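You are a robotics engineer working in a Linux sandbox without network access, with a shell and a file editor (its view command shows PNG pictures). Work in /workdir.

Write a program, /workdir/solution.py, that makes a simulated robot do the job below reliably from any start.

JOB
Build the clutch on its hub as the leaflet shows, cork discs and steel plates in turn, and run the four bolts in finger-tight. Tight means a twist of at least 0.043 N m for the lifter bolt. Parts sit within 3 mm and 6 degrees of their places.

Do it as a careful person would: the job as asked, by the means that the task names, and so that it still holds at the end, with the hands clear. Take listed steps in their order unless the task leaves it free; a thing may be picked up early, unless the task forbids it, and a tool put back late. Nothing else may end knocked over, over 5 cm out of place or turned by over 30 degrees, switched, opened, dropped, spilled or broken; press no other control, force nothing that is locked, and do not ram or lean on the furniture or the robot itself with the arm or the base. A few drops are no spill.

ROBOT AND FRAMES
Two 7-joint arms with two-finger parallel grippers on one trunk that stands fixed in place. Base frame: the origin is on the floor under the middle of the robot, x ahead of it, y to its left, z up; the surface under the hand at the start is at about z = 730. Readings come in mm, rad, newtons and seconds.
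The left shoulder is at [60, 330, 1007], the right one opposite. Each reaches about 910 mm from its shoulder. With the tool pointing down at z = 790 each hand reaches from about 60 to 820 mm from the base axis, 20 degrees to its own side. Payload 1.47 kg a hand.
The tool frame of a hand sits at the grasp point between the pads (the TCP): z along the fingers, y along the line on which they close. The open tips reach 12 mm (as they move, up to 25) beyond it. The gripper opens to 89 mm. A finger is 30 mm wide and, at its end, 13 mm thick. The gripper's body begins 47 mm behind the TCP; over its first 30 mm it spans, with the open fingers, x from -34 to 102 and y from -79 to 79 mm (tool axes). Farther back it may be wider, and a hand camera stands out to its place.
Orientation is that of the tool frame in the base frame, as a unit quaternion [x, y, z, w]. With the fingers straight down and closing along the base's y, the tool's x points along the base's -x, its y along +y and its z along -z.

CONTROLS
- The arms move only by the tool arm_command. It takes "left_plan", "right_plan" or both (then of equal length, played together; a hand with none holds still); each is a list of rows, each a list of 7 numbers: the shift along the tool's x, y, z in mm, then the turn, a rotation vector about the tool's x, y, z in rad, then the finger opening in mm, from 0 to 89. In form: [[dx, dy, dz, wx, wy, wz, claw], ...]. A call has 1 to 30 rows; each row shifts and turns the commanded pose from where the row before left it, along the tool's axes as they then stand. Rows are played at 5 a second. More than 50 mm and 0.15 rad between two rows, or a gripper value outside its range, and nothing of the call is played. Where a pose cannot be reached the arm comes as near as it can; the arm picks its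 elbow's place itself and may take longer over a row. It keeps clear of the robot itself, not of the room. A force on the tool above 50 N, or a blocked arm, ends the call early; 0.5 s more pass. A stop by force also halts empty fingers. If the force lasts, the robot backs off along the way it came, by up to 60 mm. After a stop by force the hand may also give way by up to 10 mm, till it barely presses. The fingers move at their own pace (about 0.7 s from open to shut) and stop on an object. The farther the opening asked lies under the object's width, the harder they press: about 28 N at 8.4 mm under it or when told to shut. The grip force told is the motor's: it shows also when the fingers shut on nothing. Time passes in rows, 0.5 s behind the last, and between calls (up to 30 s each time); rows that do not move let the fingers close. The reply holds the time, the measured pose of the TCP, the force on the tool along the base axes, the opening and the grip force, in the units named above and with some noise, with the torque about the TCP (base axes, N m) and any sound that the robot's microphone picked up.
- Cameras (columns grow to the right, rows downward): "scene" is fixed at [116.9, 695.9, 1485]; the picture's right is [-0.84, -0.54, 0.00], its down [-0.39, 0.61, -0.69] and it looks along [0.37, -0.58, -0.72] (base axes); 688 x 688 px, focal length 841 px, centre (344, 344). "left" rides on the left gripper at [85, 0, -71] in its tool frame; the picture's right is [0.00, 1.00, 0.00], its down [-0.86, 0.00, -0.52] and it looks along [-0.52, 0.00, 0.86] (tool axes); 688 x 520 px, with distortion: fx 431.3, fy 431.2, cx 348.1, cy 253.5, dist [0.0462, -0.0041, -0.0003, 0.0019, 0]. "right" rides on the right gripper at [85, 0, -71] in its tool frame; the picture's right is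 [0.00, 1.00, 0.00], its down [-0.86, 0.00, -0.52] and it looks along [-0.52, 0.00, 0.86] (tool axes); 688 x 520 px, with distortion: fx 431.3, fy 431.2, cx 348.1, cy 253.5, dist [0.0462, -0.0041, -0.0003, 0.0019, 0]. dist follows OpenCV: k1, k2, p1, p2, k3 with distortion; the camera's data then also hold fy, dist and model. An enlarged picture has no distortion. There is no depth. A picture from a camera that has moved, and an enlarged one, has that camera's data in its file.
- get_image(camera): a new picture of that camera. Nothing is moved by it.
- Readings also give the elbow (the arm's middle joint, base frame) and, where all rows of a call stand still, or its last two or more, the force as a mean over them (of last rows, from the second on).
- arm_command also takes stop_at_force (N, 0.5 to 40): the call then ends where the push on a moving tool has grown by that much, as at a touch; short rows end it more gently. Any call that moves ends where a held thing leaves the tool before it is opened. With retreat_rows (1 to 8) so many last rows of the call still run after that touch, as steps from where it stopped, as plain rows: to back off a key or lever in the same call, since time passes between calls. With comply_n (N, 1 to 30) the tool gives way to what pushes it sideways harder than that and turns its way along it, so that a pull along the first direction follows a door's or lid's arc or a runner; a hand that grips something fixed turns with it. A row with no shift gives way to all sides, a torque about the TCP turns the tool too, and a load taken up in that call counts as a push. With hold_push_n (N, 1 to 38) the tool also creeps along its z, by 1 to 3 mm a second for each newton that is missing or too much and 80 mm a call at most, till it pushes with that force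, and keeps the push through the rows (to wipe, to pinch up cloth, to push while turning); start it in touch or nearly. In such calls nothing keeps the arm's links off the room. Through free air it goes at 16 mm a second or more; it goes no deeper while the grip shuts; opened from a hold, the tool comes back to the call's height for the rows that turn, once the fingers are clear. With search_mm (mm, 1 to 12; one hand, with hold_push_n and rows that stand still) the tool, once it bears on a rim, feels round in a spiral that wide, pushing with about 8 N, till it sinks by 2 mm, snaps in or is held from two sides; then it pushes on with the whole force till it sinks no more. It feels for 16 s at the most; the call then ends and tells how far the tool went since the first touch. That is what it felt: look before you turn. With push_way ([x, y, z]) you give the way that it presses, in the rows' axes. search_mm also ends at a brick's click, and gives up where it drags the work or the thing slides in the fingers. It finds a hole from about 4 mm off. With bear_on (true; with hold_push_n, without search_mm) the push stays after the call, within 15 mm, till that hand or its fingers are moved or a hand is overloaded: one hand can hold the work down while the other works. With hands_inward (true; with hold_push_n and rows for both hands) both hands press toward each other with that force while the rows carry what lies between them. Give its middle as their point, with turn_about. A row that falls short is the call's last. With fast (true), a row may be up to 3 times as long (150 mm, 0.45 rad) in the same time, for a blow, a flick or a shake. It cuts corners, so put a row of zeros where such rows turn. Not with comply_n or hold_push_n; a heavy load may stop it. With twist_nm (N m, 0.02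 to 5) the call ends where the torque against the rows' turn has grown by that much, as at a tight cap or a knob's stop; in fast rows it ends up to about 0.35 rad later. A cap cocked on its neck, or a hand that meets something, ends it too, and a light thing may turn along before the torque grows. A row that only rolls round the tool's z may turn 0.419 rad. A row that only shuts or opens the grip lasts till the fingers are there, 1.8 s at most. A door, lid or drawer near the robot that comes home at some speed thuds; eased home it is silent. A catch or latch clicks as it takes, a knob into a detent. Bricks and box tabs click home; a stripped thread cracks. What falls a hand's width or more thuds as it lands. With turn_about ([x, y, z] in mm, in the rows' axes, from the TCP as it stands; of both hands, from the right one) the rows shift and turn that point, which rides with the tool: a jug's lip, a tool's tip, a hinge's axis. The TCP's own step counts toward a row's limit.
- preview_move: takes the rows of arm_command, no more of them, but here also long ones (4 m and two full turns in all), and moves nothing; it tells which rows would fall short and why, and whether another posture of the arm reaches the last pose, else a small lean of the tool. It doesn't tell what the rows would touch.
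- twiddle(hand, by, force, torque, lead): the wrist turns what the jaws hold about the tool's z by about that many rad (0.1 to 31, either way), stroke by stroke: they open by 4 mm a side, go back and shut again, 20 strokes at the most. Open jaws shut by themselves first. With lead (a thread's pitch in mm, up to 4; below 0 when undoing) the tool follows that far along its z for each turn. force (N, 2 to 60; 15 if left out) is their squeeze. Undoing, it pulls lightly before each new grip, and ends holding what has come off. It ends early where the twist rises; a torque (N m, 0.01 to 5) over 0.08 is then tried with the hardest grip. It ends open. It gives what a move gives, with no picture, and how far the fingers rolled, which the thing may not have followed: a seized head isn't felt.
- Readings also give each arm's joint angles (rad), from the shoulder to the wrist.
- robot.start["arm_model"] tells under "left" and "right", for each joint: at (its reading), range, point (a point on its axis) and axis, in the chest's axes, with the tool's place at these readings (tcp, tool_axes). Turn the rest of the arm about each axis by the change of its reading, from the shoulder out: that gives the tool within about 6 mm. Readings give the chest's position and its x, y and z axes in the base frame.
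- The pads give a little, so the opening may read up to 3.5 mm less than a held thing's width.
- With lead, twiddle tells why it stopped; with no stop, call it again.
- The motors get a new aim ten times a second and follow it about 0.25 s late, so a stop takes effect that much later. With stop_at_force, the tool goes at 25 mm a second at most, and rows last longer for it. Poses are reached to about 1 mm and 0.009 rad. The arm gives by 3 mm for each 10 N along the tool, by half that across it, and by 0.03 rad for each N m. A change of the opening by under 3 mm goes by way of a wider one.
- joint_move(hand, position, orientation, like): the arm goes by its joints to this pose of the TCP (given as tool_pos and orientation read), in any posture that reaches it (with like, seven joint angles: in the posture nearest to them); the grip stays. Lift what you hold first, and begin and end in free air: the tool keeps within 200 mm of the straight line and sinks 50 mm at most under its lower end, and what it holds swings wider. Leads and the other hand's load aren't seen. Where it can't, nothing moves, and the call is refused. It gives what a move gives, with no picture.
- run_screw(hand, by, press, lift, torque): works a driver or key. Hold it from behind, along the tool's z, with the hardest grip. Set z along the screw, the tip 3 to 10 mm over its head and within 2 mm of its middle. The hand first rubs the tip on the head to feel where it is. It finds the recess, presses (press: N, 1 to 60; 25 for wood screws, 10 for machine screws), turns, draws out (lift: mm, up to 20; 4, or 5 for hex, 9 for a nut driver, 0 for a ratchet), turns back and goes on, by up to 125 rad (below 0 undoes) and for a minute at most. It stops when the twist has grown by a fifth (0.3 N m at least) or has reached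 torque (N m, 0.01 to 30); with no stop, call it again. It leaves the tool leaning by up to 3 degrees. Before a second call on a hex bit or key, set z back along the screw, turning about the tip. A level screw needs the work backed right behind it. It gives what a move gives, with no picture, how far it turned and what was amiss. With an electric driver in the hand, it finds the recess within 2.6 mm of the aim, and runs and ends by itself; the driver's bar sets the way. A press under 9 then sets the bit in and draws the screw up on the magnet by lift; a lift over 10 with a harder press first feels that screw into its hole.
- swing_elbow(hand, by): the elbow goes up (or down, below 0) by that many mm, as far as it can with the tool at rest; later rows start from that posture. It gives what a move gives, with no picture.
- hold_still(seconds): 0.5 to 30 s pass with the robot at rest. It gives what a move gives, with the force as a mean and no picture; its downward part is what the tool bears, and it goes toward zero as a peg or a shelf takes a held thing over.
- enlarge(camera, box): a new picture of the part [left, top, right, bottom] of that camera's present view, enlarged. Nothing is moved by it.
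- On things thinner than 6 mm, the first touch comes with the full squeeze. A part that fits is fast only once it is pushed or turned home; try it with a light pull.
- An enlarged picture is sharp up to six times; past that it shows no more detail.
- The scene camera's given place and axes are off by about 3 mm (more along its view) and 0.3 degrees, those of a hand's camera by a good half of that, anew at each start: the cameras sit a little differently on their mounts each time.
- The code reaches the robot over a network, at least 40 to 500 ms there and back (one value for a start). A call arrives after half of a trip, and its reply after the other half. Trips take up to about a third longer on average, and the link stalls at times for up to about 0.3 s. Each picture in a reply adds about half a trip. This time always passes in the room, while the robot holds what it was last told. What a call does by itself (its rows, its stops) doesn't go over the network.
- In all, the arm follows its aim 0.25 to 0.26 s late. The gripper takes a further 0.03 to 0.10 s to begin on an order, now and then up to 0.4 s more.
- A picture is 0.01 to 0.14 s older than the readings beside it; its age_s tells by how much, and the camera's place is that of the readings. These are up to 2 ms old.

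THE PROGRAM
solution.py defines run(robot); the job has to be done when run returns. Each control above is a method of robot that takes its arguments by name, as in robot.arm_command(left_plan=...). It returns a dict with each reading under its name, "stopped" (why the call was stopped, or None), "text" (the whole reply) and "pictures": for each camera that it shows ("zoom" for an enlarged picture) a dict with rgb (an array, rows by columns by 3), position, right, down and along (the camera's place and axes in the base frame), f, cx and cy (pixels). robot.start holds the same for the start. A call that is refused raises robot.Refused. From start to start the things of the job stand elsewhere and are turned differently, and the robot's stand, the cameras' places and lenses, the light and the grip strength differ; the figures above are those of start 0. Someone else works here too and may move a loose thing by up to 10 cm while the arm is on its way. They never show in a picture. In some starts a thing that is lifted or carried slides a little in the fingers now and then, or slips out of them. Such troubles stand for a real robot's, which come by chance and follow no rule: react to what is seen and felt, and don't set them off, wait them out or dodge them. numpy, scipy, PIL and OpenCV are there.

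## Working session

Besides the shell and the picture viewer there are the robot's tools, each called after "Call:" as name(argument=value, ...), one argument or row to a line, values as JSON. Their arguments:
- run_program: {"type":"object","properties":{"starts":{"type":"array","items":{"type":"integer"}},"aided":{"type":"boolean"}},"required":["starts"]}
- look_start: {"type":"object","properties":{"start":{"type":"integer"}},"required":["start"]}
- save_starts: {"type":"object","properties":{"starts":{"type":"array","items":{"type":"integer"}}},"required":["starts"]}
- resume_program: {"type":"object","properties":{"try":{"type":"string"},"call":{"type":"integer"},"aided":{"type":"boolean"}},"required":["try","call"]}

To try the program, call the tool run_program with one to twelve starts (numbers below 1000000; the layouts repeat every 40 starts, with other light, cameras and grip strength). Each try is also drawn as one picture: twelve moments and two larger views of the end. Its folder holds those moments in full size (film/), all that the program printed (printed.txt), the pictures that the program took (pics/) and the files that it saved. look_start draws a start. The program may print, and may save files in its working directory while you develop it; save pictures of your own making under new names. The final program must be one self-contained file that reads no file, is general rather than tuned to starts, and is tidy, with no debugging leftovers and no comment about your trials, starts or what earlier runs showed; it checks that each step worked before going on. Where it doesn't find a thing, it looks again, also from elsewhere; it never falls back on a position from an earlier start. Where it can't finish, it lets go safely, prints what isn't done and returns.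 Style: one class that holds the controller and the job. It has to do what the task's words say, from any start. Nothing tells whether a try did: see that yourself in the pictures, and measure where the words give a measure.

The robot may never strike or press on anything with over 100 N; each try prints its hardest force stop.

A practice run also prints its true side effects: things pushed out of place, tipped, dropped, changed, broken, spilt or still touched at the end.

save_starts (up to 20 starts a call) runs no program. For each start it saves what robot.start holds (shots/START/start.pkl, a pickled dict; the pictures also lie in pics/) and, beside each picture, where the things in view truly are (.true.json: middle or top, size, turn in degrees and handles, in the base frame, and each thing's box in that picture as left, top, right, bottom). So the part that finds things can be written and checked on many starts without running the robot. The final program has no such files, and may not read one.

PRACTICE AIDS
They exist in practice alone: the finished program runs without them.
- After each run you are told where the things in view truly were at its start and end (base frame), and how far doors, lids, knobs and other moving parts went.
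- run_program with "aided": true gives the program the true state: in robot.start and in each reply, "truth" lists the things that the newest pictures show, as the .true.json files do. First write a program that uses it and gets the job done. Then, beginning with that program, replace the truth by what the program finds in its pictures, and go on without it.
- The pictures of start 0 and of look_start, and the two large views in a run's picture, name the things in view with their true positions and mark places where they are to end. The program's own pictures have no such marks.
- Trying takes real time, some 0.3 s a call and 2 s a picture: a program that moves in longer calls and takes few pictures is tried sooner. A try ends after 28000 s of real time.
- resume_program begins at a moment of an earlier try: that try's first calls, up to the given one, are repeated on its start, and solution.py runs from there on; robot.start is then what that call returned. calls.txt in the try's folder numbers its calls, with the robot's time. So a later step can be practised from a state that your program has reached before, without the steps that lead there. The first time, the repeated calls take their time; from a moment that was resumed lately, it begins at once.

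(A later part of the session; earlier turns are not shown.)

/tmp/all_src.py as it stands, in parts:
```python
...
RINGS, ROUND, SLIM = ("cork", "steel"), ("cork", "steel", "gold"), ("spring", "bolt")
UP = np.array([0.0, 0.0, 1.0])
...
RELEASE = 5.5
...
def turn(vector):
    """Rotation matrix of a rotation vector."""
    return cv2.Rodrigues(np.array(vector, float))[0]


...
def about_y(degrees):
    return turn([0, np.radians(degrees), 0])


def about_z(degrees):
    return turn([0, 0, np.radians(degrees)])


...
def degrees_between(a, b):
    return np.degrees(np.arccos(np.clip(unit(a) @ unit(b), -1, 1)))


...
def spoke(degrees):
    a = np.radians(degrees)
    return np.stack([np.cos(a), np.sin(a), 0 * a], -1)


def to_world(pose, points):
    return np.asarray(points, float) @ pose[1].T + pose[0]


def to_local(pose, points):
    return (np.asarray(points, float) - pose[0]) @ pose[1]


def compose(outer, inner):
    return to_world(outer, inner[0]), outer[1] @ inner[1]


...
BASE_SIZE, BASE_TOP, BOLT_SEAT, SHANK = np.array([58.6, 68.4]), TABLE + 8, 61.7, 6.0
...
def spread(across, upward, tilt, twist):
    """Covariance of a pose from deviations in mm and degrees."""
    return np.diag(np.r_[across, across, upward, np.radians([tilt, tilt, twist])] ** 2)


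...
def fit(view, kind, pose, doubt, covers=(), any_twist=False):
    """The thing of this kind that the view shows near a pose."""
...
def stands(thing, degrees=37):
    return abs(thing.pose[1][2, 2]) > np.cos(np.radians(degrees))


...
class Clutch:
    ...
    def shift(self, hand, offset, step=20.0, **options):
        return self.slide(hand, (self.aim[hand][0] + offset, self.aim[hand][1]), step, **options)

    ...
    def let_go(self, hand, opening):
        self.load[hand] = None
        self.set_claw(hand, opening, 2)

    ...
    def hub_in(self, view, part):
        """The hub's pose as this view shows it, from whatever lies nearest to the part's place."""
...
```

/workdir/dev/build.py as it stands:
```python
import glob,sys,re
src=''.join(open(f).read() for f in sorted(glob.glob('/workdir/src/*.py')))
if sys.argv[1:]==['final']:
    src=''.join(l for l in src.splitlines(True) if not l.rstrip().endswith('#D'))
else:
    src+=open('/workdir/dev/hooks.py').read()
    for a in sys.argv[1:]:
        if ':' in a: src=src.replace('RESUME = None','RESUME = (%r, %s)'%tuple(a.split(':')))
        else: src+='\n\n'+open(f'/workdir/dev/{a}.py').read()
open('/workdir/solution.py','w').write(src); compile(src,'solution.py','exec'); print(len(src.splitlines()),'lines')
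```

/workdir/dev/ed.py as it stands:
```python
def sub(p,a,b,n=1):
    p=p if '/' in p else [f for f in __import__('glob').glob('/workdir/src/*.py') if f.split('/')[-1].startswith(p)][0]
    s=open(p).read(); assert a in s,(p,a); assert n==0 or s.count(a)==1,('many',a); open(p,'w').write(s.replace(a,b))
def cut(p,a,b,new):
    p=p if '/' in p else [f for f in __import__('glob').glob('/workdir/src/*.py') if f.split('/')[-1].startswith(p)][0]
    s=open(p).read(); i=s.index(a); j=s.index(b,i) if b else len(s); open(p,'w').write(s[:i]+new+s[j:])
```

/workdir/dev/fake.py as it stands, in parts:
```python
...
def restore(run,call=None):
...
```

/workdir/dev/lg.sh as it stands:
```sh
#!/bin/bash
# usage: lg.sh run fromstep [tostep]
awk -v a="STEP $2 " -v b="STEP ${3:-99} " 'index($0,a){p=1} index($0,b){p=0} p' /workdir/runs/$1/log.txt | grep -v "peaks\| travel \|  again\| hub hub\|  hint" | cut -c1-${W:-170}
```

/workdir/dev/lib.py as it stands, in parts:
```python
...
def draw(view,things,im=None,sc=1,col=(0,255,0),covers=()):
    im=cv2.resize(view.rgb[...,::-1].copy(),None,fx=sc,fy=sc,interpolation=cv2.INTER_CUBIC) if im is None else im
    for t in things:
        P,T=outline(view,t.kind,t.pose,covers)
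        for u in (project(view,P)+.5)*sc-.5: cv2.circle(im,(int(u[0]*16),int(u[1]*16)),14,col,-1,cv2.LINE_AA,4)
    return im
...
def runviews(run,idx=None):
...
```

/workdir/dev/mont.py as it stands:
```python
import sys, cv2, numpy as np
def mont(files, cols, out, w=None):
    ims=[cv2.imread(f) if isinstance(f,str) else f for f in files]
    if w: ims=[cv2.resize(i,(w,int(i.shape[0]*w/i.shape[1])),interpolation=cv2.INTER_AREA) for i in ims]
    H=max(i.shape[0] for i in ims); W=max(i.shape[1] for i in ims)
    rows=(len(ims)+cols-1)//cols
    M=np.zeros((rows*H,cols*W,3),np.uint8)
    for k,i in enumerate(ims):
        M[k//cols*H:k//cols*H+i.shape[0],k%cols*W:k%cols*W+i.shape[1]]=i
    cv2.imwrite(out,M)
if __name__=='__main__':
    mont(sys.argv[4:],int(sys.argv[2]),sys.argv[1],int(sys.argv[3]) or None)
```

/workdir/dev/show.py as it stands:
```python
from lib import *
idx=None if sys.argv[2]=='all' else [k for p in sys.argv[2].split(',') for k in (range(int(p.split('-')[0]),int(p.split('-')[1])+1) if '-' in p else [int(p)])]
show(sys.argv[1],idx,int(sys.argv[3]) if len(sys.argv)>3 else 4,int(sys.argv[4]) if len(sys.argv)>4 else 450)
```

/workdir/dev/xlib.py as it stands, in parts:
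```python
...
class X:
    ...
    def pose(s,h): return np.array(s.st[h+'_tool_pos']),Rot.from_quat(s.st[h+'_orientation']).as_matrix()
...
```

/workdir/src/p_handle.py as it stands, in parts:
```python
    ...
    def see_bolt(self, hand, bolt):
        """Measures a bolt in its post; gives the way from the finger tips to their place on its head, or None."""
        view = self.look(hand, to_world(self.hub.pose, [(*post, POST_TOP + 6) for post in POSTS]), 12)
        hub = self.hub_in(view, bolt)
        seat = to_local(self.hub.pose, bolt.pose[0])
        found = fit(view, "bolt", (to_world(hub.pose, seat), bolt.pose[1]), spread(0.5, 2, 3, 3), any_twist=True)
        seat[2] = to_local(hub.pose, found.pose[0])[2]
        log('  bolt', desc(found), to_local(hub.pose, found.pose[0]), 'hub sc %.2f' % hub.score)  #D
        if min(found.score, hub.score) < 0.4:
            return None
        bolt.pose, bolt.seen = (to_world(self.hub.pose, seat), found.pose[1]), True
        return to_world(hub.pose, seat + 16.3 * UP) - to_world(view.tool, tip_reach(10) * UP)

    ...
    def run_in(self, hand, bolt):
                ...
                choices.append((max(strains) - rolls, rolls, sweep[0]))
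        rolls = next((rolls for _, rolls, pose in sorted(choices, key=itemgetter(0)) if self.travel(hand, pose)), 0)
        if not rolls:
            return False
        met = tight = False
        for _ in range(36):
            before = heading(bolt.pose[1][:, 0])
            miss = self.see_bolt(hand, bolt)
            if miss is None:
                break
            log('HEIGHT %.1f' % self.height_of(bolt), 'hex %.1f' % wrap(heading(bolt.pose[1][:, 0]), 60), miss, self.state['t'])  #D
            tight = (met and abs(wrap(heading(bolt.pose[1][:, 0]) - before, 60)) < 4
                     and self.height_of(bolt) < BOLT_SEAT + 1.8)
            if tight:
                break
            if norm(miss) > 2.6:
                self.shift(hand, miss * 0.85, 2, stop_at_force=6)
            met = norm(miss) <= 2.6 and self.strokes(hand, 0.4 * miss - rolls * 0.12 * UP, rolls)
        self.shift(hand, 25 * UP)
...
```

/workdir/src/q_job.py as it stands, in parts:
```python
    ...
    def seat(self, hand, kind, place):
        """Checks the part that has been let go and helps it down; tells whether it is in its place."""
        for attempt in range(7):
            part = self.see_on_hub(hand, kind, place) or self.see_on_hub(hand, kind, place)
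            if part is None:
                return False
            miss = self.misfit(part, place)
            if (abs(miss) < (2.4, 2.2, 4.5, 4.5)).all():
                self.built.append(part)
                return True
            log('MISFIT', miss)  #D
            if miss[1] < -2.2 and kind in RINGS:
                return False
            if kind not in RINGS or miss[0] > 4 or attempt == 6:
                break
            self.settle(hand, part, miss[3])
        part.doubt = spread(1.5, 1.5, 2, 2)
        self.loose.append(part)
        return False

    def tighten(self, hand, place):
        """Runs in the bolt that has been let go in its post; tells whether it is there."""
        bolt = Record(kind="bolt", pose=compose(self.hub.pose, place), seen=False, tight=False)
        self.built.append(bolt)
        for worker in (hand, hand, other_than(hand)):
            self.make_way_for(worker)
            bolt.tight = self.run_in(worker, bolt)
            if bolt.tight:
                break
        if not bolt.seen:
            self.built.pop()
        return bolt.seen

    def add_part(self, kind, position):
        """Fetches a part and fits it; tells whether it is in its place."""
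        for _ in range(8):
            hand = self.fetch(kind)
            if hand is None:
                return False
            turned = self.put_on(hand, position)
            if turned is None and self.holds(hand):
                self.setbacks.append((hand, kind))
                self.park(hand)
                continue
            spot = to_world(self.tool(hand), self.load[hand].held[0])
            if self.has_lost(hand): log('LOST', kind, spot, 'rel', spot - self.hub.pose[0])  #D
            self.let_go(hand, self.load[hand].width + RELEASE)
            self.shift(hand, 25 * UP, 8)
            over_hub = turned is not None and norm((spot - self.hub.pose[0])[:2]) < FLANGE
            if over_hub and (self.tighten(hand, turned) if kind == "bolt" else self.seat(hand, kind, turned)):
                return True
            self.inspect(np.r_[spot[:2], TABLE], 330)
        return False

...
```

```bash
cd /workdir; W=150 dev/lg.sh 068_start106 13 | grep -n -E "STEP|bolt bolt|sank|RESULT|LOST" | head -70 | cut -c1-150; grep -n "runviews" -A12 dev/lib.py | head -30
```

```text
1:[511/232] STEP 13 bolt 678.4 cpu 101 wall 931 {'joint_move': 129.2, 'arm_command': 231.0, 'enlarge': 289.1, 'hold_still': 35.3}
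17:[534/242]   sank 7.9 of 8.5 [0.9, 0.5, -0.2]
18:[542/243]   bolt bolt [344.6   -9.79 805.33] tilt 0.6 yaw -29.9 sc 0.73 [14.78 14.84 66.94] hub sc 0.82
20:[544/244]   bolt bolt [344.19  -9.16 805.46] tilt 1.2 yaw -30.0 sc 0.71 [14.71 14.92 67.03] hub sc 0.80
22:[546/245]   bolt bolt [344.87  -9.32 804.7 ] tilt 0.7 yaw -31.4 sc 0.75 [14.98 14.98 66.39] hub sc 0.79
24:[548/246]   bolt bolt [344.88  -8.87 804.52] tilt 0.6 yaw -31.2 sc 0.74 [15.15 14.93 66.04] hub sc 0.69
26:[550/247]   bolt bolt [345.15  -8.75 803.36] tilt 0.6 yaw -31.3 sc 0.70 [14.9  14.91 65.1 ] hub sc 0.78
28:[552/248]   bolt bolt [345.02  -9.33 802.52] tilt 0.5 yaw -31.6 sc 0.68 [14.95 14.95 64.33] hub sc 0.80
30:[554/249]   bolt bolt [344.93  -8.75 802.25] tilt 0.5 yaw -32.0 sc 0.71 [15.03 14.92 63.85] hub sc 0.75
32:[556/250]   bolt bolt [344.36  -9.37 801.62] tilt 0.4 yaw -31.5 sc 0.70 [14.99 14.83 63.2 ] hub sc 0.77
34:[558/251]   bolt bolt [344.72  -9.58 800.33] tilt 0.4 yaw -31.3 sc 0.71 [14.85 14.9  62.2 ] hub sc 0.82
36:[560/252]   bolt bolt [344.64  -9.23 800.02] tilt 0.4 yaw -31.7 sc 0.70 [14.98 14.9  61.64] hub sc 0.79
38:[562/253]   bolt bolt [344.35  -9.1  799.22] tilt 0.4 yaw -31.0 sc 0.68 [14.97 14.92 60.91] hub sc 0.79
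41:[566/254]   bolt bolt [344.49 -10.01 798.82] tilt 0.4 yaw -40.3 sc 0.68 [14.87 14.92 60.77] hub sc 0.80
44:[570/255]   bolt bolt [345.13  -8.93 799.39] tilt 0.2 yaw -40.0 sc 0.67 [15.   15.07 61.14] hub sc 0.78
46:[571/255] STEP 14 bolt 854.4 cpu 108 wall 1088 {'joint_move': 136.3, 'arm_command': 342.4, 'enlarge': 317.5, 'hold_still': 35.3}
57:[588/262]   sank 9.0 of 8.5 [0.0, 0.9, -0.2]
58:[594/263]   bolt bolt [313.99 -39.93 805.95] tilt 0.9 yaw 37.7 sc 0.54 [-14.73 -14.75  67.29] hub sc 0.79
60:[596/264]   bolt bolt [313.96 -39.97 805.16] tilt 0.7 yaw 30.2 sc 0.68 [-14.91 -14.8   66.84] hub sc 0.83
62:[598/265]   bolt bolt [314.35 -40.13 805.16] tilt 0.8 yaw 40.4 sc 0.67 [-14.76 -14.87  66.48] hub sc 0.81
64:[600/266]   bolt bolt [313.72 -39.41 804.49] tilt 0.5 yaw 59.6 sc 0.71 [-14.72 -14.83  65.85] hub sc 0.76
66:[602/267]   bolt bolt [314.21 -40.05 803.79] tilt 0.8 yaw 59.4 sc 0.70 [-14.86 -14.74  65.18] hub sc 0.78
68:[604/268]   bolt bolt [313.72 -39.92 802.99] tilt 0.7 yaw 59.1 sc 0.65 [-14.9  -14.7   64.43] hub sc 0.82
70:[606/269]   bolt bolt [314.54 -40.18 801.95] tilt 0.5 yaw 59.2 sc 0.69 [-14.81 -14.8   63.62] hub sc 0.82
72:[608/270]   bolt bolt [314.76 -40.11 801.17] tilt 0.5 yaw 58.3 sc 0.67 [-14.84 -14.76  62.94] hub sc 0.82
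74:[610/271]   bolt bolt [314.9  -40.31 800.58] tilt 0.2 yaw 59.4 sc 0.68 [-14.78 -14.73  62.16] hub sc 0.83
76:[612/272]   bolt bolt [314.87 -39.45 799.74] tilt 0.4 yaw 58.1 sc 0.71 [-14.87 -14.64  61.49] hub sc 0.82
78:[614/273]   bolt bolt [313.9  -39.94 799.6 ] tilt 1.0 yaw 58.3 sc 0.66 [-14.82 -14.81  61.14] hub sc 0.82
80:[616/274]   bolt bolt [314.22 -40.13 799.32] tilt 1.2 yaw 54.4 sc 0.61 [-14.79 -14.72  60.83] hub sc 0.74
82:[618/275]   bolt bolt [313.97 -40.45 798.69] tilt 0.9 yaw 57.6 sc 0.63 [-14.95 -14.58  60.  ] hub sc 0.83
85:[622/276]   bolt bolt [313.87 -39.92 798.17] tilt 1.7 yaw 48.4 sc 0.60 [-14.67 -15.09  59.8 ] hub sc 0.72
88:[626/277]   bolt bolt [313.09 -40.28 797.54] tilt 1.5 yaw 17.2 sc 0.60 [-14.74 -15.08  59.26] hub sc 0.78
91:[630/278]   bolt bolt [313.77 -39.44 797.22] tilt 1.3 yaw 7.4 sc 0.62 [-14.73 -15.05  59.09] hub sc 0.80
94:[634/279]   bolt bolt [313.19 -39.37 797.06] tilt 1.0 yaw 7.5 sc 0.62 [-14.68 -15.08  58.97] hub sc 0.78
96:[635/279] STEP 15 bolt 1058.6 cpu 116 wall 1357 {'joint_move': 140.7, 'arm_command': 563.1, 'enlarge': 348.2, 'hold_still': 35.3}
109:[656/286] arm_command STOP stopped in row 2 (right hand): it sank and bears again, or is held from two sides
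110:[656/286] the right tool went since the first touch: [-0.3, 0.3, -4.2] | stopped in row 2 (right hand): it sank and bears again, or is held from t
111:[656/286]   sank 8.8 of 7.0 [0.0, 2.6, 0.2]
112:[663/287]   bolt bolt [314.38 -10.48 803.22] tilt 4.2 yaw -95.7 sc 0.39 [-14.46  14.63  64.89] hub sc 0.83
113:[667/288]   bolt bolt [314.38 -10.74 803.6 ] tilt 4.0 yaw -79.5 sc 0.40 [-14.59  14.76  65.09] hub sc 0.74
115:[672/289]   bolt bolt [314.87 -10.39 802.28] tilt 7.3 yaw -78.1 sc 0.43 [-14.31  14.49  64.09] hub sc 0.83
117:[674/290]   bolt bolt [313.71 -10.36 802.92] tilt 9.7 yaw -78.5 sc 0.44 [-14.87  14.93  64.5 ] hub sc 0.80
119:[676/291]   bolt bolt [314.34 -11.55 801.63] tilt 12.2 yaw -65.6 sc 0.36 [-14.66  14.73  63.22] hub sc 0.76
120:[677/291] STEP 16 bolt 1125.0 cpu 123 wall 1448 {'joint_move': 154.0, 'arm_command': 617.4, 'enlarge': 363.4, 'hold_still': 35.3}
146:[726/309]   sank 10.2 of 8.5 [-1.6, -0.3, 5.9]
147:[734/310]   bolt bolt [344.94 -40.6  805.74] tilt 1.3 yaw 172.0 sc 0.60 [ 15.4  -14.67  67.31] hub sc 0.81
149:[736/311]   bolt bolt [344.96 -40.76 805.91] tilt 1.5 yaw 171.6 sc 0.66 [ 15.36 -14.68  67.41] hub sc 0.78
151:[738/312]   bolt bolt [344.93 -40.98 805.85] tilt 1.3 yaw 169.1 sc 0.70 [ 15.19 -14.78  67.34] hub sc 0.76
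153:[740/313]   bolt bolt [344.27 -40.36 805.15] tilt 1.1 yaw 159.3 sc 0.73 [ 15.2  -14.79  66.73] hub sc 0.80
155:[742/314]   bolt bolt [344.22 -41.07 805.19] tilt 1.3 yaw 156.3 sc 0.73 [ 15.2  -14.8   66.58] hub sc 0.78
157:[744/315]   bolt bolt [344.83 -40.31 804.23] tilt 1.0 yaw 127.7 sc 0.69 [ 15.18 -14.75  65.91] hub sc 0.80
159:[746/316]   bolt bolt [344.44 -40.56 804.03] tilt 1.5 yaw 112.6 sc 0.68 [ 15.02 -14.82  65.59] hub sc 0.81
161:[748/317]   bolt bolt [344.8  -40.54 803.98] tilt 1.3 yaw 99.2 sc 0.70 [ 15.15 -14.77  65.49] hub sc 0.73
163:[750/318]   bolt bolt [344.7  -40.28 803.4 ] tilt 1.2 yaw 70.8 sc 0.64 [ 15.14 -14.69  64.97] hub sc 0.78
165:[752/319]   bolt bolt [344.68 -40.31 802.91] tilt 1.2 yaw 39.9 sc 0.67 [ 15.2  -14.77  64.46] hub sc 0.80
167:[754/320]   bolt bolt [344.81 -40.9  802.99] tilt 1.1 yaw 35.4 sc 0.69 [ 15.17 -14.73  64.67] hub sc 0.70
169:[756/321]   bolt bolt [344.66 -40.8  802.39] tilt 1.4 yaw 7.2 sc 0.66 [ 14.99 -14.72  63.95] hub sc 0.75
171:[758/322]   bolt bolt [344.92 -40.78 801.98] tilt 1.3 yaw -3.6 sc 0.59 [ 15.08 -14.74  63.62] hub sc 0.73
173:[760/323]   bolt bolt [344.34 -40.71 801.47] tilt 1.3 yaw -22.5 sc 0.67 [ 15.12 -14.82  63.07] hub sc 0.79
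175:[762/324]   bolt bolt [344.23 -40.75 801.11] tilt 1.1 yaw -26.0 sc 0.68 [ 15.13 -14.74  62.71] hub sc 0.78
177:[764/325]   bolt bolt [344.97 -39.72 800.59] tilt 1.1 yaw -51.8 sc 0.64 [ 15.21 -14.73  62.33] hub sc 0.79
179:[766/326]   bolt bolt [344.75 -39.86 799.96] tilt 1.3 yaw -68.5 sc 0.66 [ 15.11 -14.75  61.76] hub sc 0.79
181:[768/327]   bolt bolt [344.66 -40.25 800.21] tilt 1.0 yaw -81.8 sc 0.67 [ 15.17 -14.69  61.93] hub sc 0.70
184:[772/328]   bolt bolt [343.65 -39.83 799.54] tilt 1.4 yaw -92.0 sc 0.69 [ 15.12 -14.8   61.31] hub sc 0.77
187:[776/329]   bolt bolt [344.67 -40.43 799.5 ] tilt 1.6 yaw -93.5 sc 0.62 [ 15.08 -14.82  61.23] hub sc 0.79
22:def runviews(run,idx=None):
23-    out={}; f=open(glob.glob(f'/workdir/runs/{run}*/views.pk')[0] if not os.path.exists(f'/workdir/runs/{run}') else f'/workdir/runs/{run}/views.pk','rb')
24-    while 1:
25-        try: d=pickle.load(f)
26-        except EOFError: break
27-        if idx is not None and d['n'][1] not in idx: continue
28-        rgb=np.ascontiguousarray(cv2.imdecode(d.pop('png'),1)[...,::-1]); v=Record(rgb=rgb,blurred={},free=np.ones(rgb.shape[:2],np.uint8),**d)
29-        for block in hand_boxes(min(v.opening,89))[:6]:
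30-            c=project(v,to_world(v.tool,box_corners(block+[[-.5],[.5]]))); cv2.fillConvexPoly(v.free,cv2.convexHull(np.rint(c).astype(np.int32)),0)
31-        out[d['n'][1]]=v
32-    return out
33-def show(run,idx,cols=4,w=480,out='/workdir/view/a.png'):
34:    V=runviews(run,idx); ims=[]
35-    for i,v in V.items():
36-        im=v.rgb[...,::-1].copy(); cv2.putText(im,'%d (%d)'%(i,v.n[0]),(8,30),0,1,(0,255,255),2); ims.append(im)
37-    mont(ims,cols,out,w)
38-def log(*a): print(*a)
39-def wall(): return 0
```

```bash
cd /workdir/dev; timeout 100 python3 show.py 068_start106 284,285,286,287,290,291 3 520; W=200 ./lg.sh 068_start106 15 16 | sed -n 1,26p | cut -c1-200
```

```text
[635/279] STEP 15 bolt 1058.6 cpu 116 wall 1357 {'joint_move': 140.7, 'arm_command': 563.1, 'enlarge': 348.2, 'hold_still': 35.3}
[638/279] inspect right [ 496.13 -137.63  737.71] 250.0 (90, 75, 62)
[640/281] grip right bolt cost 2.9 room 16.3 final at [ 493.78 -139.06  739.56] tilt 77 below 5.0 width 13.5 clash -5.2 z [ 0.14  0.69 -0.71]
[646/283]   close in [ 0.39 -0.38 -0.7 ] depth 5.7 of 5.0 aside 0.5 push 0.4
[647/283]   shut 13.8 20.7 [-0.4, -0.5, 0.6]
[649/284]   load sc 0.53 slid [-0.72 -0.32 -1.45  3.4   0.89 -2.21] opening 13.8 21.2
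[649/284] turns [(22.2, 69.6), (22.2, 69.6), (22.8, 70.1), (22.9, 70.1)]
[649/284] carry right [306.51   9.92 852.22]
[652/285]   load sc 0.69 slid [ 1.43 -0.53  1.56  0.57 -0.29 -0.34] opening 13.8 21.3
[652/285]   miss [-0.34  1.41 -3.33 -0.45  0.64 -0.02] hub [ 0.04 -1.59  0.83] sc 0.55 F [-0.3, -0.3, -0.8]
[654/286]   load sc 0.71 slid [ 0.14  0.06  0.09 -0.1   0.65  0.24] opening 13.8 20.4
[654/286]   miss [ 0.17  0.39 -0.65  0.69 -0.05 -0.12] hub [-0.53 -1.34  0.38] sc 0.62 F [0.2, 0.2, -1.1]
[655/286] arm_command STOP stopped in row 6 (right hand): touch
[656/286] arm_command STOP stopped in row 2 (right hand): it sank and bears again, or is held from two sides
[656/286] the right tool went since the first touch: [-0.3, 0.3, -4.2] | stopped in row 2 (right hand): it sank and bears again, or is held from two sides; the commanded pose is now the measured one
[656/286]   sank 8.8 of 7.0 [0.0, 2.6, 0.2]
[663/287]   bolt bolt [314.38 -10.48 803.22] tilt 4.2 yaw -95.7 sc 0.39 [-14.46  14.63  64.89] hub sc 0.83
[667/288]   bolt bolt [314.38 -10.74 803.6 ] tilt 4.0 yaw -79.5 sc 0.40 [-14.59  14.76  65.09] hub sc 0.74
[671/288] JOINTS DIFFER [ 33.   1.  20. 136.  -1.  43.  77.] asked [ 53.   1.   0. 135.  -0.  44.  76.] [314.7, -10.0, 856.5] [96.3, 287.9, 1299.4]
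[672/289]   bolt bolt [314.87 -10.39 802.28] tilt 7.3 yaw -78.1 sc 0.43 [-14.31  14.49  64.09] hub sc 0.83
[672/289] HEIGHT 64.1 hex -18.1 [ -0.62  -0.02 -13.03] 1119.8
[674/290]   bolt bolt [313.71 -10.36 802.92] tilt 9.7 yaw -78.5 sc 0.44 [-14.87  14.93  64.5 ] hub sc 0.80
[674/290] HEIGHT 64.5 hex -18.5 [-1.24  0.97 -4.97] 1122.0
[676/291]   bolt bolt [314.34 -11.55 801.63] tilt 12.2 yaw -65.6 sc 0.36 [-14.66  14.73  63.22] hub sc 0.76
```

View /workdir/view/a.png

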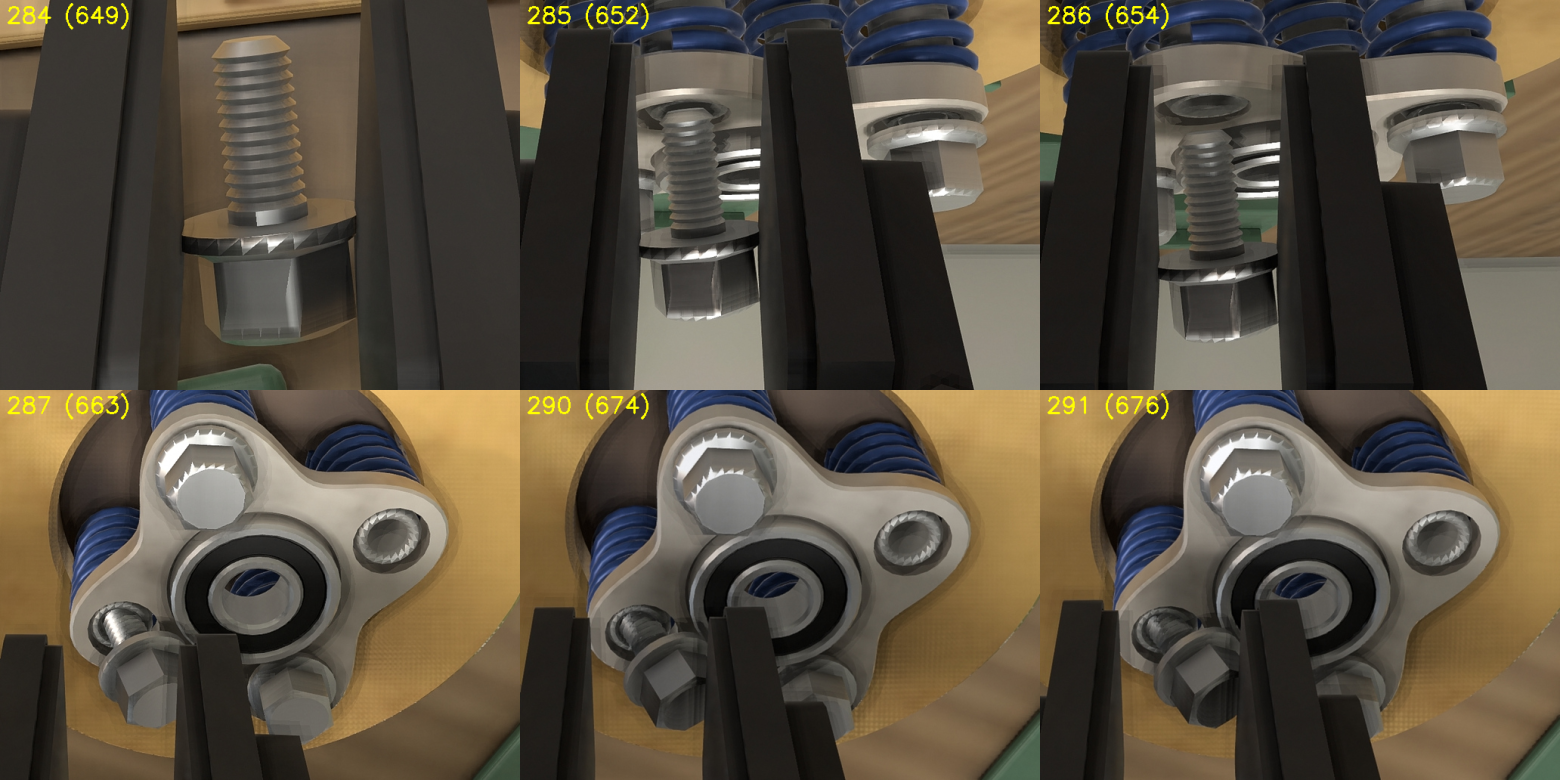

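```bash
cd /workdir/dev; python3 build.py >/dev/null; timeout 300 python3 -u - <<'EOF'
from fake import *
c=restore('068_start106',663)
print([ (t.kind) for t in c.built][-4:])
bolt=c.built[-1]
V=runviews('068_start106',[287,288,289,290,291])
ims=[]
for i,v in V.items():
    hub=c.hub_in(v,bolt)
    seat=np.array([-14.85,14.85,68.0])
    res=[]
    for tilt in [np.zeros(3)]+[0.26*spoke(float(a)) for a in range(0,360,60)]:
        f=fit(v,'bolt',(to_world(hub.pose,seat),turn(tilt)@hub.pose[1]),spread(0.5,2,5,3),any_twist=True)
        res.append(f)
    print(i,['%.2f/%.2f t%.0f z%.1f'%(f.score,f.proof,degrees_between(f.pose[1][:,2],UP),to_local(hub.pose,f.pose[0])[2]) for f in res])
    b=max(res,key=lambda f:f.score)
    print('   ',to_local(hub.pose,b.pose[0]).round(1), b.pose[1][:,2].round(2))
    ims.append(draw(v,[b]))
mont(ims,3,'/workdir/view/a.png',520)
EOF
```

```text
['star', 'bolt', 'bolt', 'bolt']
287 ['0.60/0.46 t16 z67.6', '0.77/0.69 t19 z67.4', '0.47/0.26 t13 z67.9', '0.47/0.26 t14 z68.3', '0.36/0.14 t12 z68.2', '0.33/0.14 t12 z68.5', '0.36/0.17 t20 z68.1']
    [-14.8  15.2  67.4] [ 0.01 -0.32  0.95]
288 ['0.50/0.25 t13 z68.0', '0.72/0.63 t18 z67.6', '0.44/0.21 t13 z68.4', '0.46/0.22 t11 z68.6', '0.33/0.10 t8 z69.6', '0.29/0.12 t11 z69.1', '0.34/0.17 t18 z68.4']
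    [-14.9  15.2  67.6] [ 0.01 -0.32  0.95]
289 ['0.62/0.55 t17 z67.6', '0.73/0.64 t19 z67.3', '0.55/0.35 t16 z69.5', '0.41/0.20 t13 z68.5', '0.35/0.15 t14 z68.3', '0.29/0.13 t8 z68.7', '0.70/0.61 t19 z66.9']
    [-14.8  15.1  67.3] [ 0.01 -0.32  0.95]
290 ['0.37/0.20 t11 z64.8', '0.60/0.55 t22 z67.9', '0.55/0.42 t20 z68.8', '0.47/0.23 t17 z68.9', '0.37/0.27 t25 z70.5', '0.31/0.12 t4 z67.1', '0.24/0.09 t10 z67.0']
    [-15.   15.2  67.9] [ 0.08 -0.37  0.93]
291 ['0.32/0.11 t8 z67.8', '0.64/0.42 t22 z66.6', '0.57/0.39 t21 z68.6', '0.43/0.14 t17 z69.5', '0.40/0.27 t26 z70.7', '0.31/0.15 t16 z68.0', '0.30/0.07 t17 z67.9']
    [-14.6  14.6  66.6] [ 0.07 -0.37  0.93]
```

View /workdir/view/a.png

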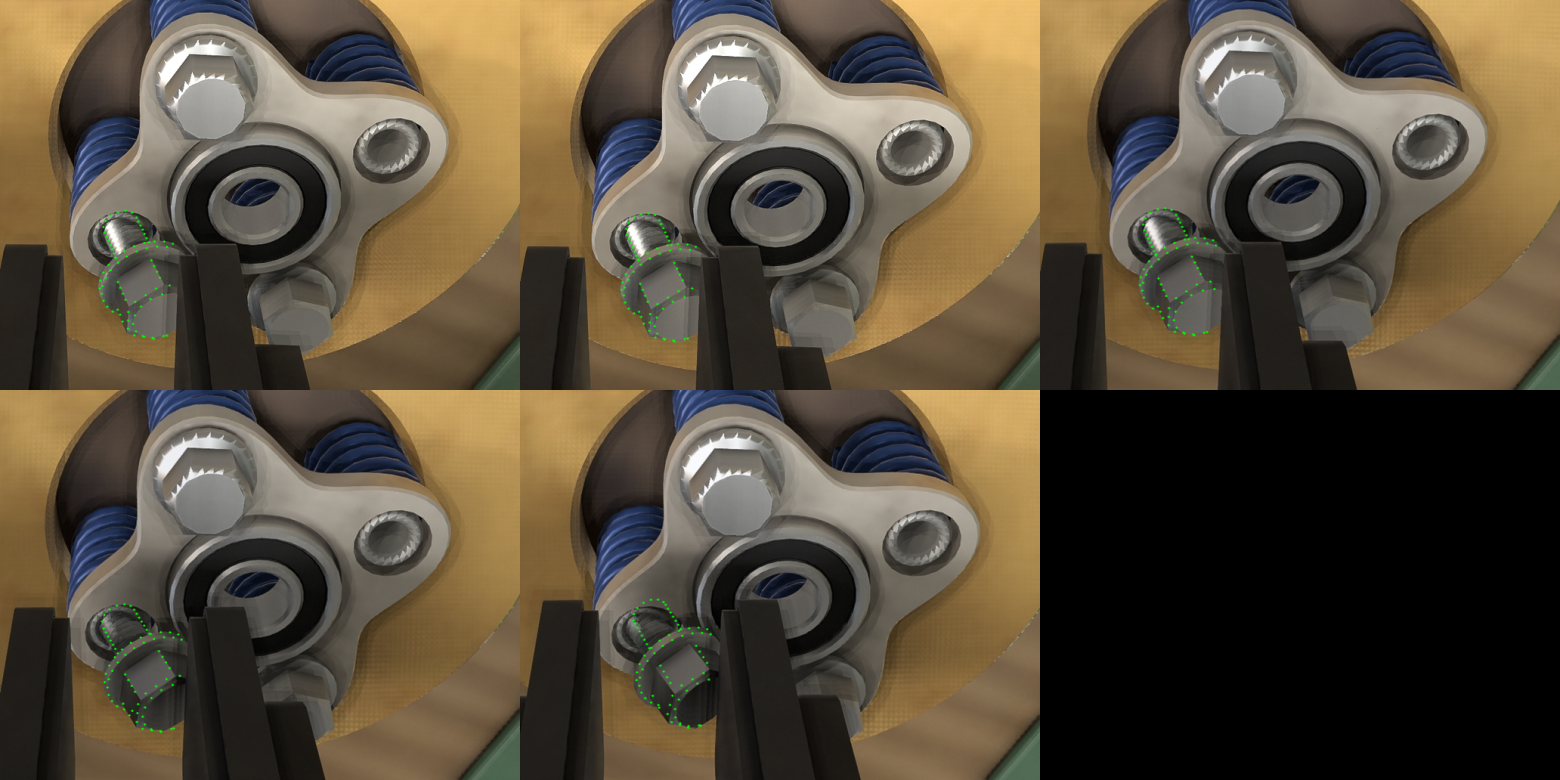

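```bash
cd /workdir/dev; timeout 60 python3 - <<'EOF'
from ed import *
sub('p_handle','''        found = fit(view, "bolt", (to_world(hub.pose, seat), bolt.pose[1]), spread(0.5, 2, 3, 3), any_twist=True)
''','''        found = fit(view, "bolt", (to_world(hub.pose, seat), bolt.pose[1]), spread(0.5, 2, 3, 3), any_twist=True)
        if found.score < 0.55 and seat[2] > BOLT_SEAT + 3.5:
            leaning = [(to_world(hub.pose, seat), about_z(way) @ about_y(15)) for way in range(0, 360, 60)]
            found = max(found, *(fit(view, "bolt", pose, spread(0.5, 2, 5, 3), any_twist=True) for pose in leaning),
                        key=attrgetter("score"))
''')
sub('p_handle','''            if miss is None:
                break
''','''            if miss is None or not stands(bolt, 10):
                break
''')
sub('q_job','''        bolt = Record(kind="bolt", pose=compose(self.hub.pose, place), seen=False, tight=False)
''','''        bolt = Record(kind="bolt", pose=compose(self.hub.pose, place), seen=False, failures=0)
''')
sub('q_job','''            if bolt.tight:
                break
        if not bolt.seen:
''','''            if bolt.tight:
                break
            if not stands(bolt, 10):
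                self.take_back(self.built.pop())
                return False
        if not bolt.seen:
''')
sub('q_job','''        part.doubt = spread(1.5, 1.5, 2, 2)
        self.loose.append(part)
        return False
''','''        self.take_back(part)
        return False

    def take_back(self, part):
        """Lists a part that sits badly on the hub among the loose ones, so that it is the next to be picked up."""
        part.doubt = spread(1.5, 1.5, 2, 2)
        self.loose.append(part)
''')
sub('q_job','''            if (abs(miss) < (2.4, 2.2, 4.5, 4.5)).all():
''','''            if (abs(miss) < (2.4, 6 if miss[1] < 0 and kind not in RINGS else 2.2, 4.5, 4.5)).all():
''')
sub('q_job','''            self.let_go(hand, self.load[hand].width + RELEASE)
            self.shift(hand, 25 * UP, 8)
''','''            self.let_go(hand, self.load[hand].width + (16 if kind == "star" else RELEASE))
            self.shift(hand, 35 * UP, 8)
''')
EOF
python3 build.py; timeout 100 python3 show.py 068_start138 372,374,412,422,435 3 520; W=190 ./lg.sh 068_start138 13 | grep -v -E "HEIGHT|bolt bolt" | sed -n '1,400p' | grep -E "STEP|grip|SHOVE|LOST|PARKED|NEW|GONE|thud|landed|close in|shut" | tail -60 | cut -c1-190
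```

```text
2331 lines
[893/399] SHOVE left bolt [462.56 -44.28 733.69] tilt 71.8 yaw -160.4 sc 0.79 rel [73.34 34.15 -1.13] way [-0. -1.  0.] 22.0 slope 60 bite 8 cost 1.1 blockers []
[897/399]   landed [ 0. -0. -0.] [-0.4, -0.2, -0.8]
[907/402] GONE bolt [462.56 -61.28 733.69] tilt 71.8 yaw -160.4 sc 0.79
[908/403] NEW bolt [461.9  -57.72 735.72] tilt 72.5 yaw 138.4 sc 0.76
[912/406] grip right bolt cost 15.8 room 0.1 TRANSFER at [448.98 -56.36 739.15] tilt 71 below 5.0 width 13.5 clash 0.1 z [-0.17  0.03 -0.98]
[918/408]   close in [0.43 0.49 2.12] depth 2.9 of 5.0 aside 0.6 push 5.1
[919/408]   shut 13.4 25.0 [-0.5, -1.3, 5.2]
[923/409] PARKED bolt [507.55  98.58 744.39] tilt 72.0 yaw 114.8 sc 0.00 z [-0.16  0.09 -0.98] True
[931/412] NEW bolt [506.76 100.6  742.67] tilt 100.5 yaw 27.5 sc 0.94
[935/415] grip left bolt cost 17.0 room 28.8 TRANSFER at [493.46 104.52 740.09] tilt 100 below 5.0 width 13.5 clash 7.9 z [ 0. -0. -1.]
[941/417]   close in [-0.01  0.08  5.99] depth -1.0 of 5.0 aside 0.1 push 2.7
[948/421] grip right bolt cost 20.4 room 9.8 TRANSFER at [494.07 104.24 741.01] tilt 101 below 5.0 width 13.5 clash 6.2 z [ 0.74 -0.28 -0.62]
[956/423]   close in [0.15 0.57 5.07] depth -0.1 of 5.0 aside 0.6 push 4.4
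[963/426] grip left bolt cost 21.0 room 30.0 TRANSFER at [494.   104.64 741.32] tilt 100 below 5.0 width 13.5 clash 6.7 z [ 0.  0. -1.]
[969/428]   close in [-0.73  0.09  7.23] depth -2.2 of 5.0 aside 0.1 push 3.1
[975/431] grip left bolt cost 18.4 room 27.6 final at [427.81 131.61 741.33] tilt 71 below 5.0 width 13.5 clash 6.4 z [ 0.25  0.23 -0.94]
[981/433]   close in [-0.16 -0.6   5.3 ] depth -0.3 of 5.0 aside 0.3 push 4.1
[987/436] SHOVE right bolt [508.14  98.44 743.48] tilt 100.4 yaw 26.9 sc 0.94 rel [118.61 176.99   3.64] way [-0. -1.  0.] 22.0 slope 90 bite 0 cost 0.8 blockers []
[992/436]   landed [ 0.73 -0.62  9.3 ] [0.1, 0.1, -0.4]
[1002/442] grip left bolt cost 21.0 room 32.0 TRANSFER at [498.11 102.83 740.33] tilt 100 below 4.0 width 21.5 clash 6.4 z [ 0. -0. -1.]
[1009/444]   close in [-0.52 -0.42  5.12] depth -1.1 of 4.0 aside 0.4 push 2.0
[1016/447] grip left bolt cost 19.0 room 23.9 TRANSFER at [495.78 103.6  740.13] tilt 100 below 5.0 width 13.5 clash 12.1 z [-0.16  0.06 -0.98]
[1022/449]   close in [-0.02 -0.27  8.93] depth -3.9 of 5.0 aside 0.2 push 2.8
[1029/453] grip left bolt cost 21.0 room 32.9 TRANSFER at [498.35 102.9  741.3 ] tilt 100 below 4.0 width 21.5 clash 5.4 z [ 0.  0. -1.]
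[1036/455]   close in [ 0.82 -0.84  4.71] depth -0.7 of 4.0 aside 1.1 push 3.3
[1043/458] SHOVE right bolt [508.57 100.04 743.31] tilt 100.2 yaw 27.0 sc 0.94 rel [119.01 178.55   3.5 ] way [ 0.5  -0.87  0.  ] 22.0 slope 90 bite 0 cost 0.8 blockers []
[1048/458]   landed [ 2.19 -1.47  9.03] [-0.2, -0.5, -0.1]
[1058/464] grip right bolt cost 24.5 room 9.4 TRANSFER at [494.91 104.45 739.86] tilt 100 below 5.0 width 13.5 clash 7.4 z [ 0.74 -0.28 -0.62]
[1066/466]   close in [-0.08  0.49  6.25] depth -1.2 of 5.0 aside 0.5 push 3.2
[1073/469] grip left bolt cost 25.0 room 33.5 TRANSFER at [498.16 103.   741.9 ] tilt 100 below 4.0 width 21.5 clash 4.8 z [ 0. -0. -1.]
[1080/471]   close in [-0.54 -1.88  6.88] depth -2.9 of 4.0 aside 0.2 push 3.2
[1087/474] grip left bolt cost 23.0 room 24.2 TRANSFER at [495.58 105.01 740.5 ] tilt 100 below 5.0 width 13.5 clash 11.7 z [-0.16  0.06 -0.98]
[1093/476]   close in [ 0.77 -0.52  9.87] depth -4.9 of 5.0 aside 0.2 push 2.7
[1099/479] SHOVE right bolt [507.89 100.02 744.42] tilt 100.2 yaw 27.5 sc 0.94 rel [118.32 178.51   4.62] way [0. 1. 0.] 22.0 slope 90 bite 0 cost 0.8 blockers []
[1103/479]   landed [0. 0. 0.] [0.3, -0.4, 0.6]
[1112/481] GONE bolt [436.73 141.48 737.4 ] tilt 71.0 yaw -176.7 sc 0.80
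[1114/483] NEW bolt [435.4  154.61 736.45] tilt 80.7 yaw 175.4 sc 0.68
[1118/486] grip left bolt cost 17.0 room 27.1 TRANSFER at [425.29 145.45 738.42] tilt 81 below 5.0 width 13.5 clash 9.6 z [-0. -0. -1.]
[1125/488]   close in [0.2  0.47 6.18] depth -1.2 of 5.0 aside 0.2 push 5.9
[1132/491] grip left bolt cost 17.0 room 30.5 TRANSFER at [493.85 121.6  741.74] tilt 100 below 5.0 width 13.5 clash 6.3 z [ 0. -0. -1.]
[1138/493]   close in [0.92 0.24 7.49] depth -2.5 of 5.0 aside 0.4 push 4.4
[1144/496] grip left bolt cost 20.0 room 21.5 TRANSFER at [426.02 143.94 740.16] tilt 80 below 5.0 width 13.5 clash 7.3 z [-0.42 -0.39 -0.82]
[1151/498]   close in [0.68 0.39 4.52] depth 0.5 of 5.0 aside 0.1 push 2.8
[1159/502] grip right bolt cost 20.6 room 7.1 TRANSFER at [494.52 120.9  740.39] tilt 102 below 5.0 width 13.5 clash 6.8 z [ 0.77 -0.17 -0.62]
[1166/504]   close in [-0.43  2.36  0.66] depth 4.3 of 5.0 aside 2.2 push 0.2
[1167/504]   shut 20.6 27.9 [-1.0, -1.6, 0.6]
[1175/507] grip left bolt cost 19.0 room 24.2 TRANSFER at [494.71 117.58 740.48] tilt 101 below 5.0 width 13.5 clash 11.7 z [-0.17  0.03 -0.98]
[1182/509]   close in [-0.59  0.62 11.12] depth -6.1 of 5.0 aside 0.5 push 3.7
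[1188/512] grip left bolt cost 21.0 room 30.7 TRANSFER at [428.98 142.9  742.56] tilt 78 below 4.0 width 21.5 clash 4.1 z [-0. -0. -1.]
[1194/514]   close in [-0.57  0.4   4.21] depth -0.2 of 4.0 aside 0.3 push 3.1
[1200/517] SHOVE left bolt [436.93 149.6  738.62] tilt 74.8 yaw -176.1 sc 0.68 rel [ 49.47 217.98   3.29] way [0.5  0.87 0.  ] 22.0 slope 90 bite 0 cost 0.8 blockers []
[1204/517]   landed [-0.   -1.04  7.87] [0.4, -0.3, -0.9]
[1214/523] grip left bolt cost 21.0 room 32.9 TRANSFER at [429.9  142.11 741.23] tilt 72 below 4.0 width 21.5 clash 5.5 z [-0. -0. -1.]
[1221/525]   close in [-0.16 -0.65  6.19] depth -2.2 of 4.0 aside 0.6 push 2.9
[1227/528] grip left bolt cost 22.0 room 29.6 TRANSFER at [427.57 140.95 741.01] tilt 71 below 5.0 width 13.5 clash 7.0 z [-0.  0. -1.]
[1234/530]   close in [-0.25  0.53  6.51] depth -1.5 of 5.0 aside 0.6 push 4.3
[1240/533] grip left bolt cost 23.7 room 17.5 final at [427.48 140.38 740.7 ] tilt 71 below 5.0 width 13.5 clash 6.6 z [ 0.52  0.48 -0.71]
[1246/535]   close in [ 0.41 -0.67  5.78] depth -0.8 of 5.0 aside 0.7 push 3.2
[1252/538] SHOVE right bolt [436.12 148.36 736.97] tilt 71.0 yaw -177.1 sc 0.68 rel [ 48.85 216.82   2.29] way [ 0.77 -0.64  0.  ] 22.0 slope 90 bite 0 cost 0.8 blockers []
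[1256/538]   landed [0. 0. 0.] [0.2, -0.3, -0.2]
```

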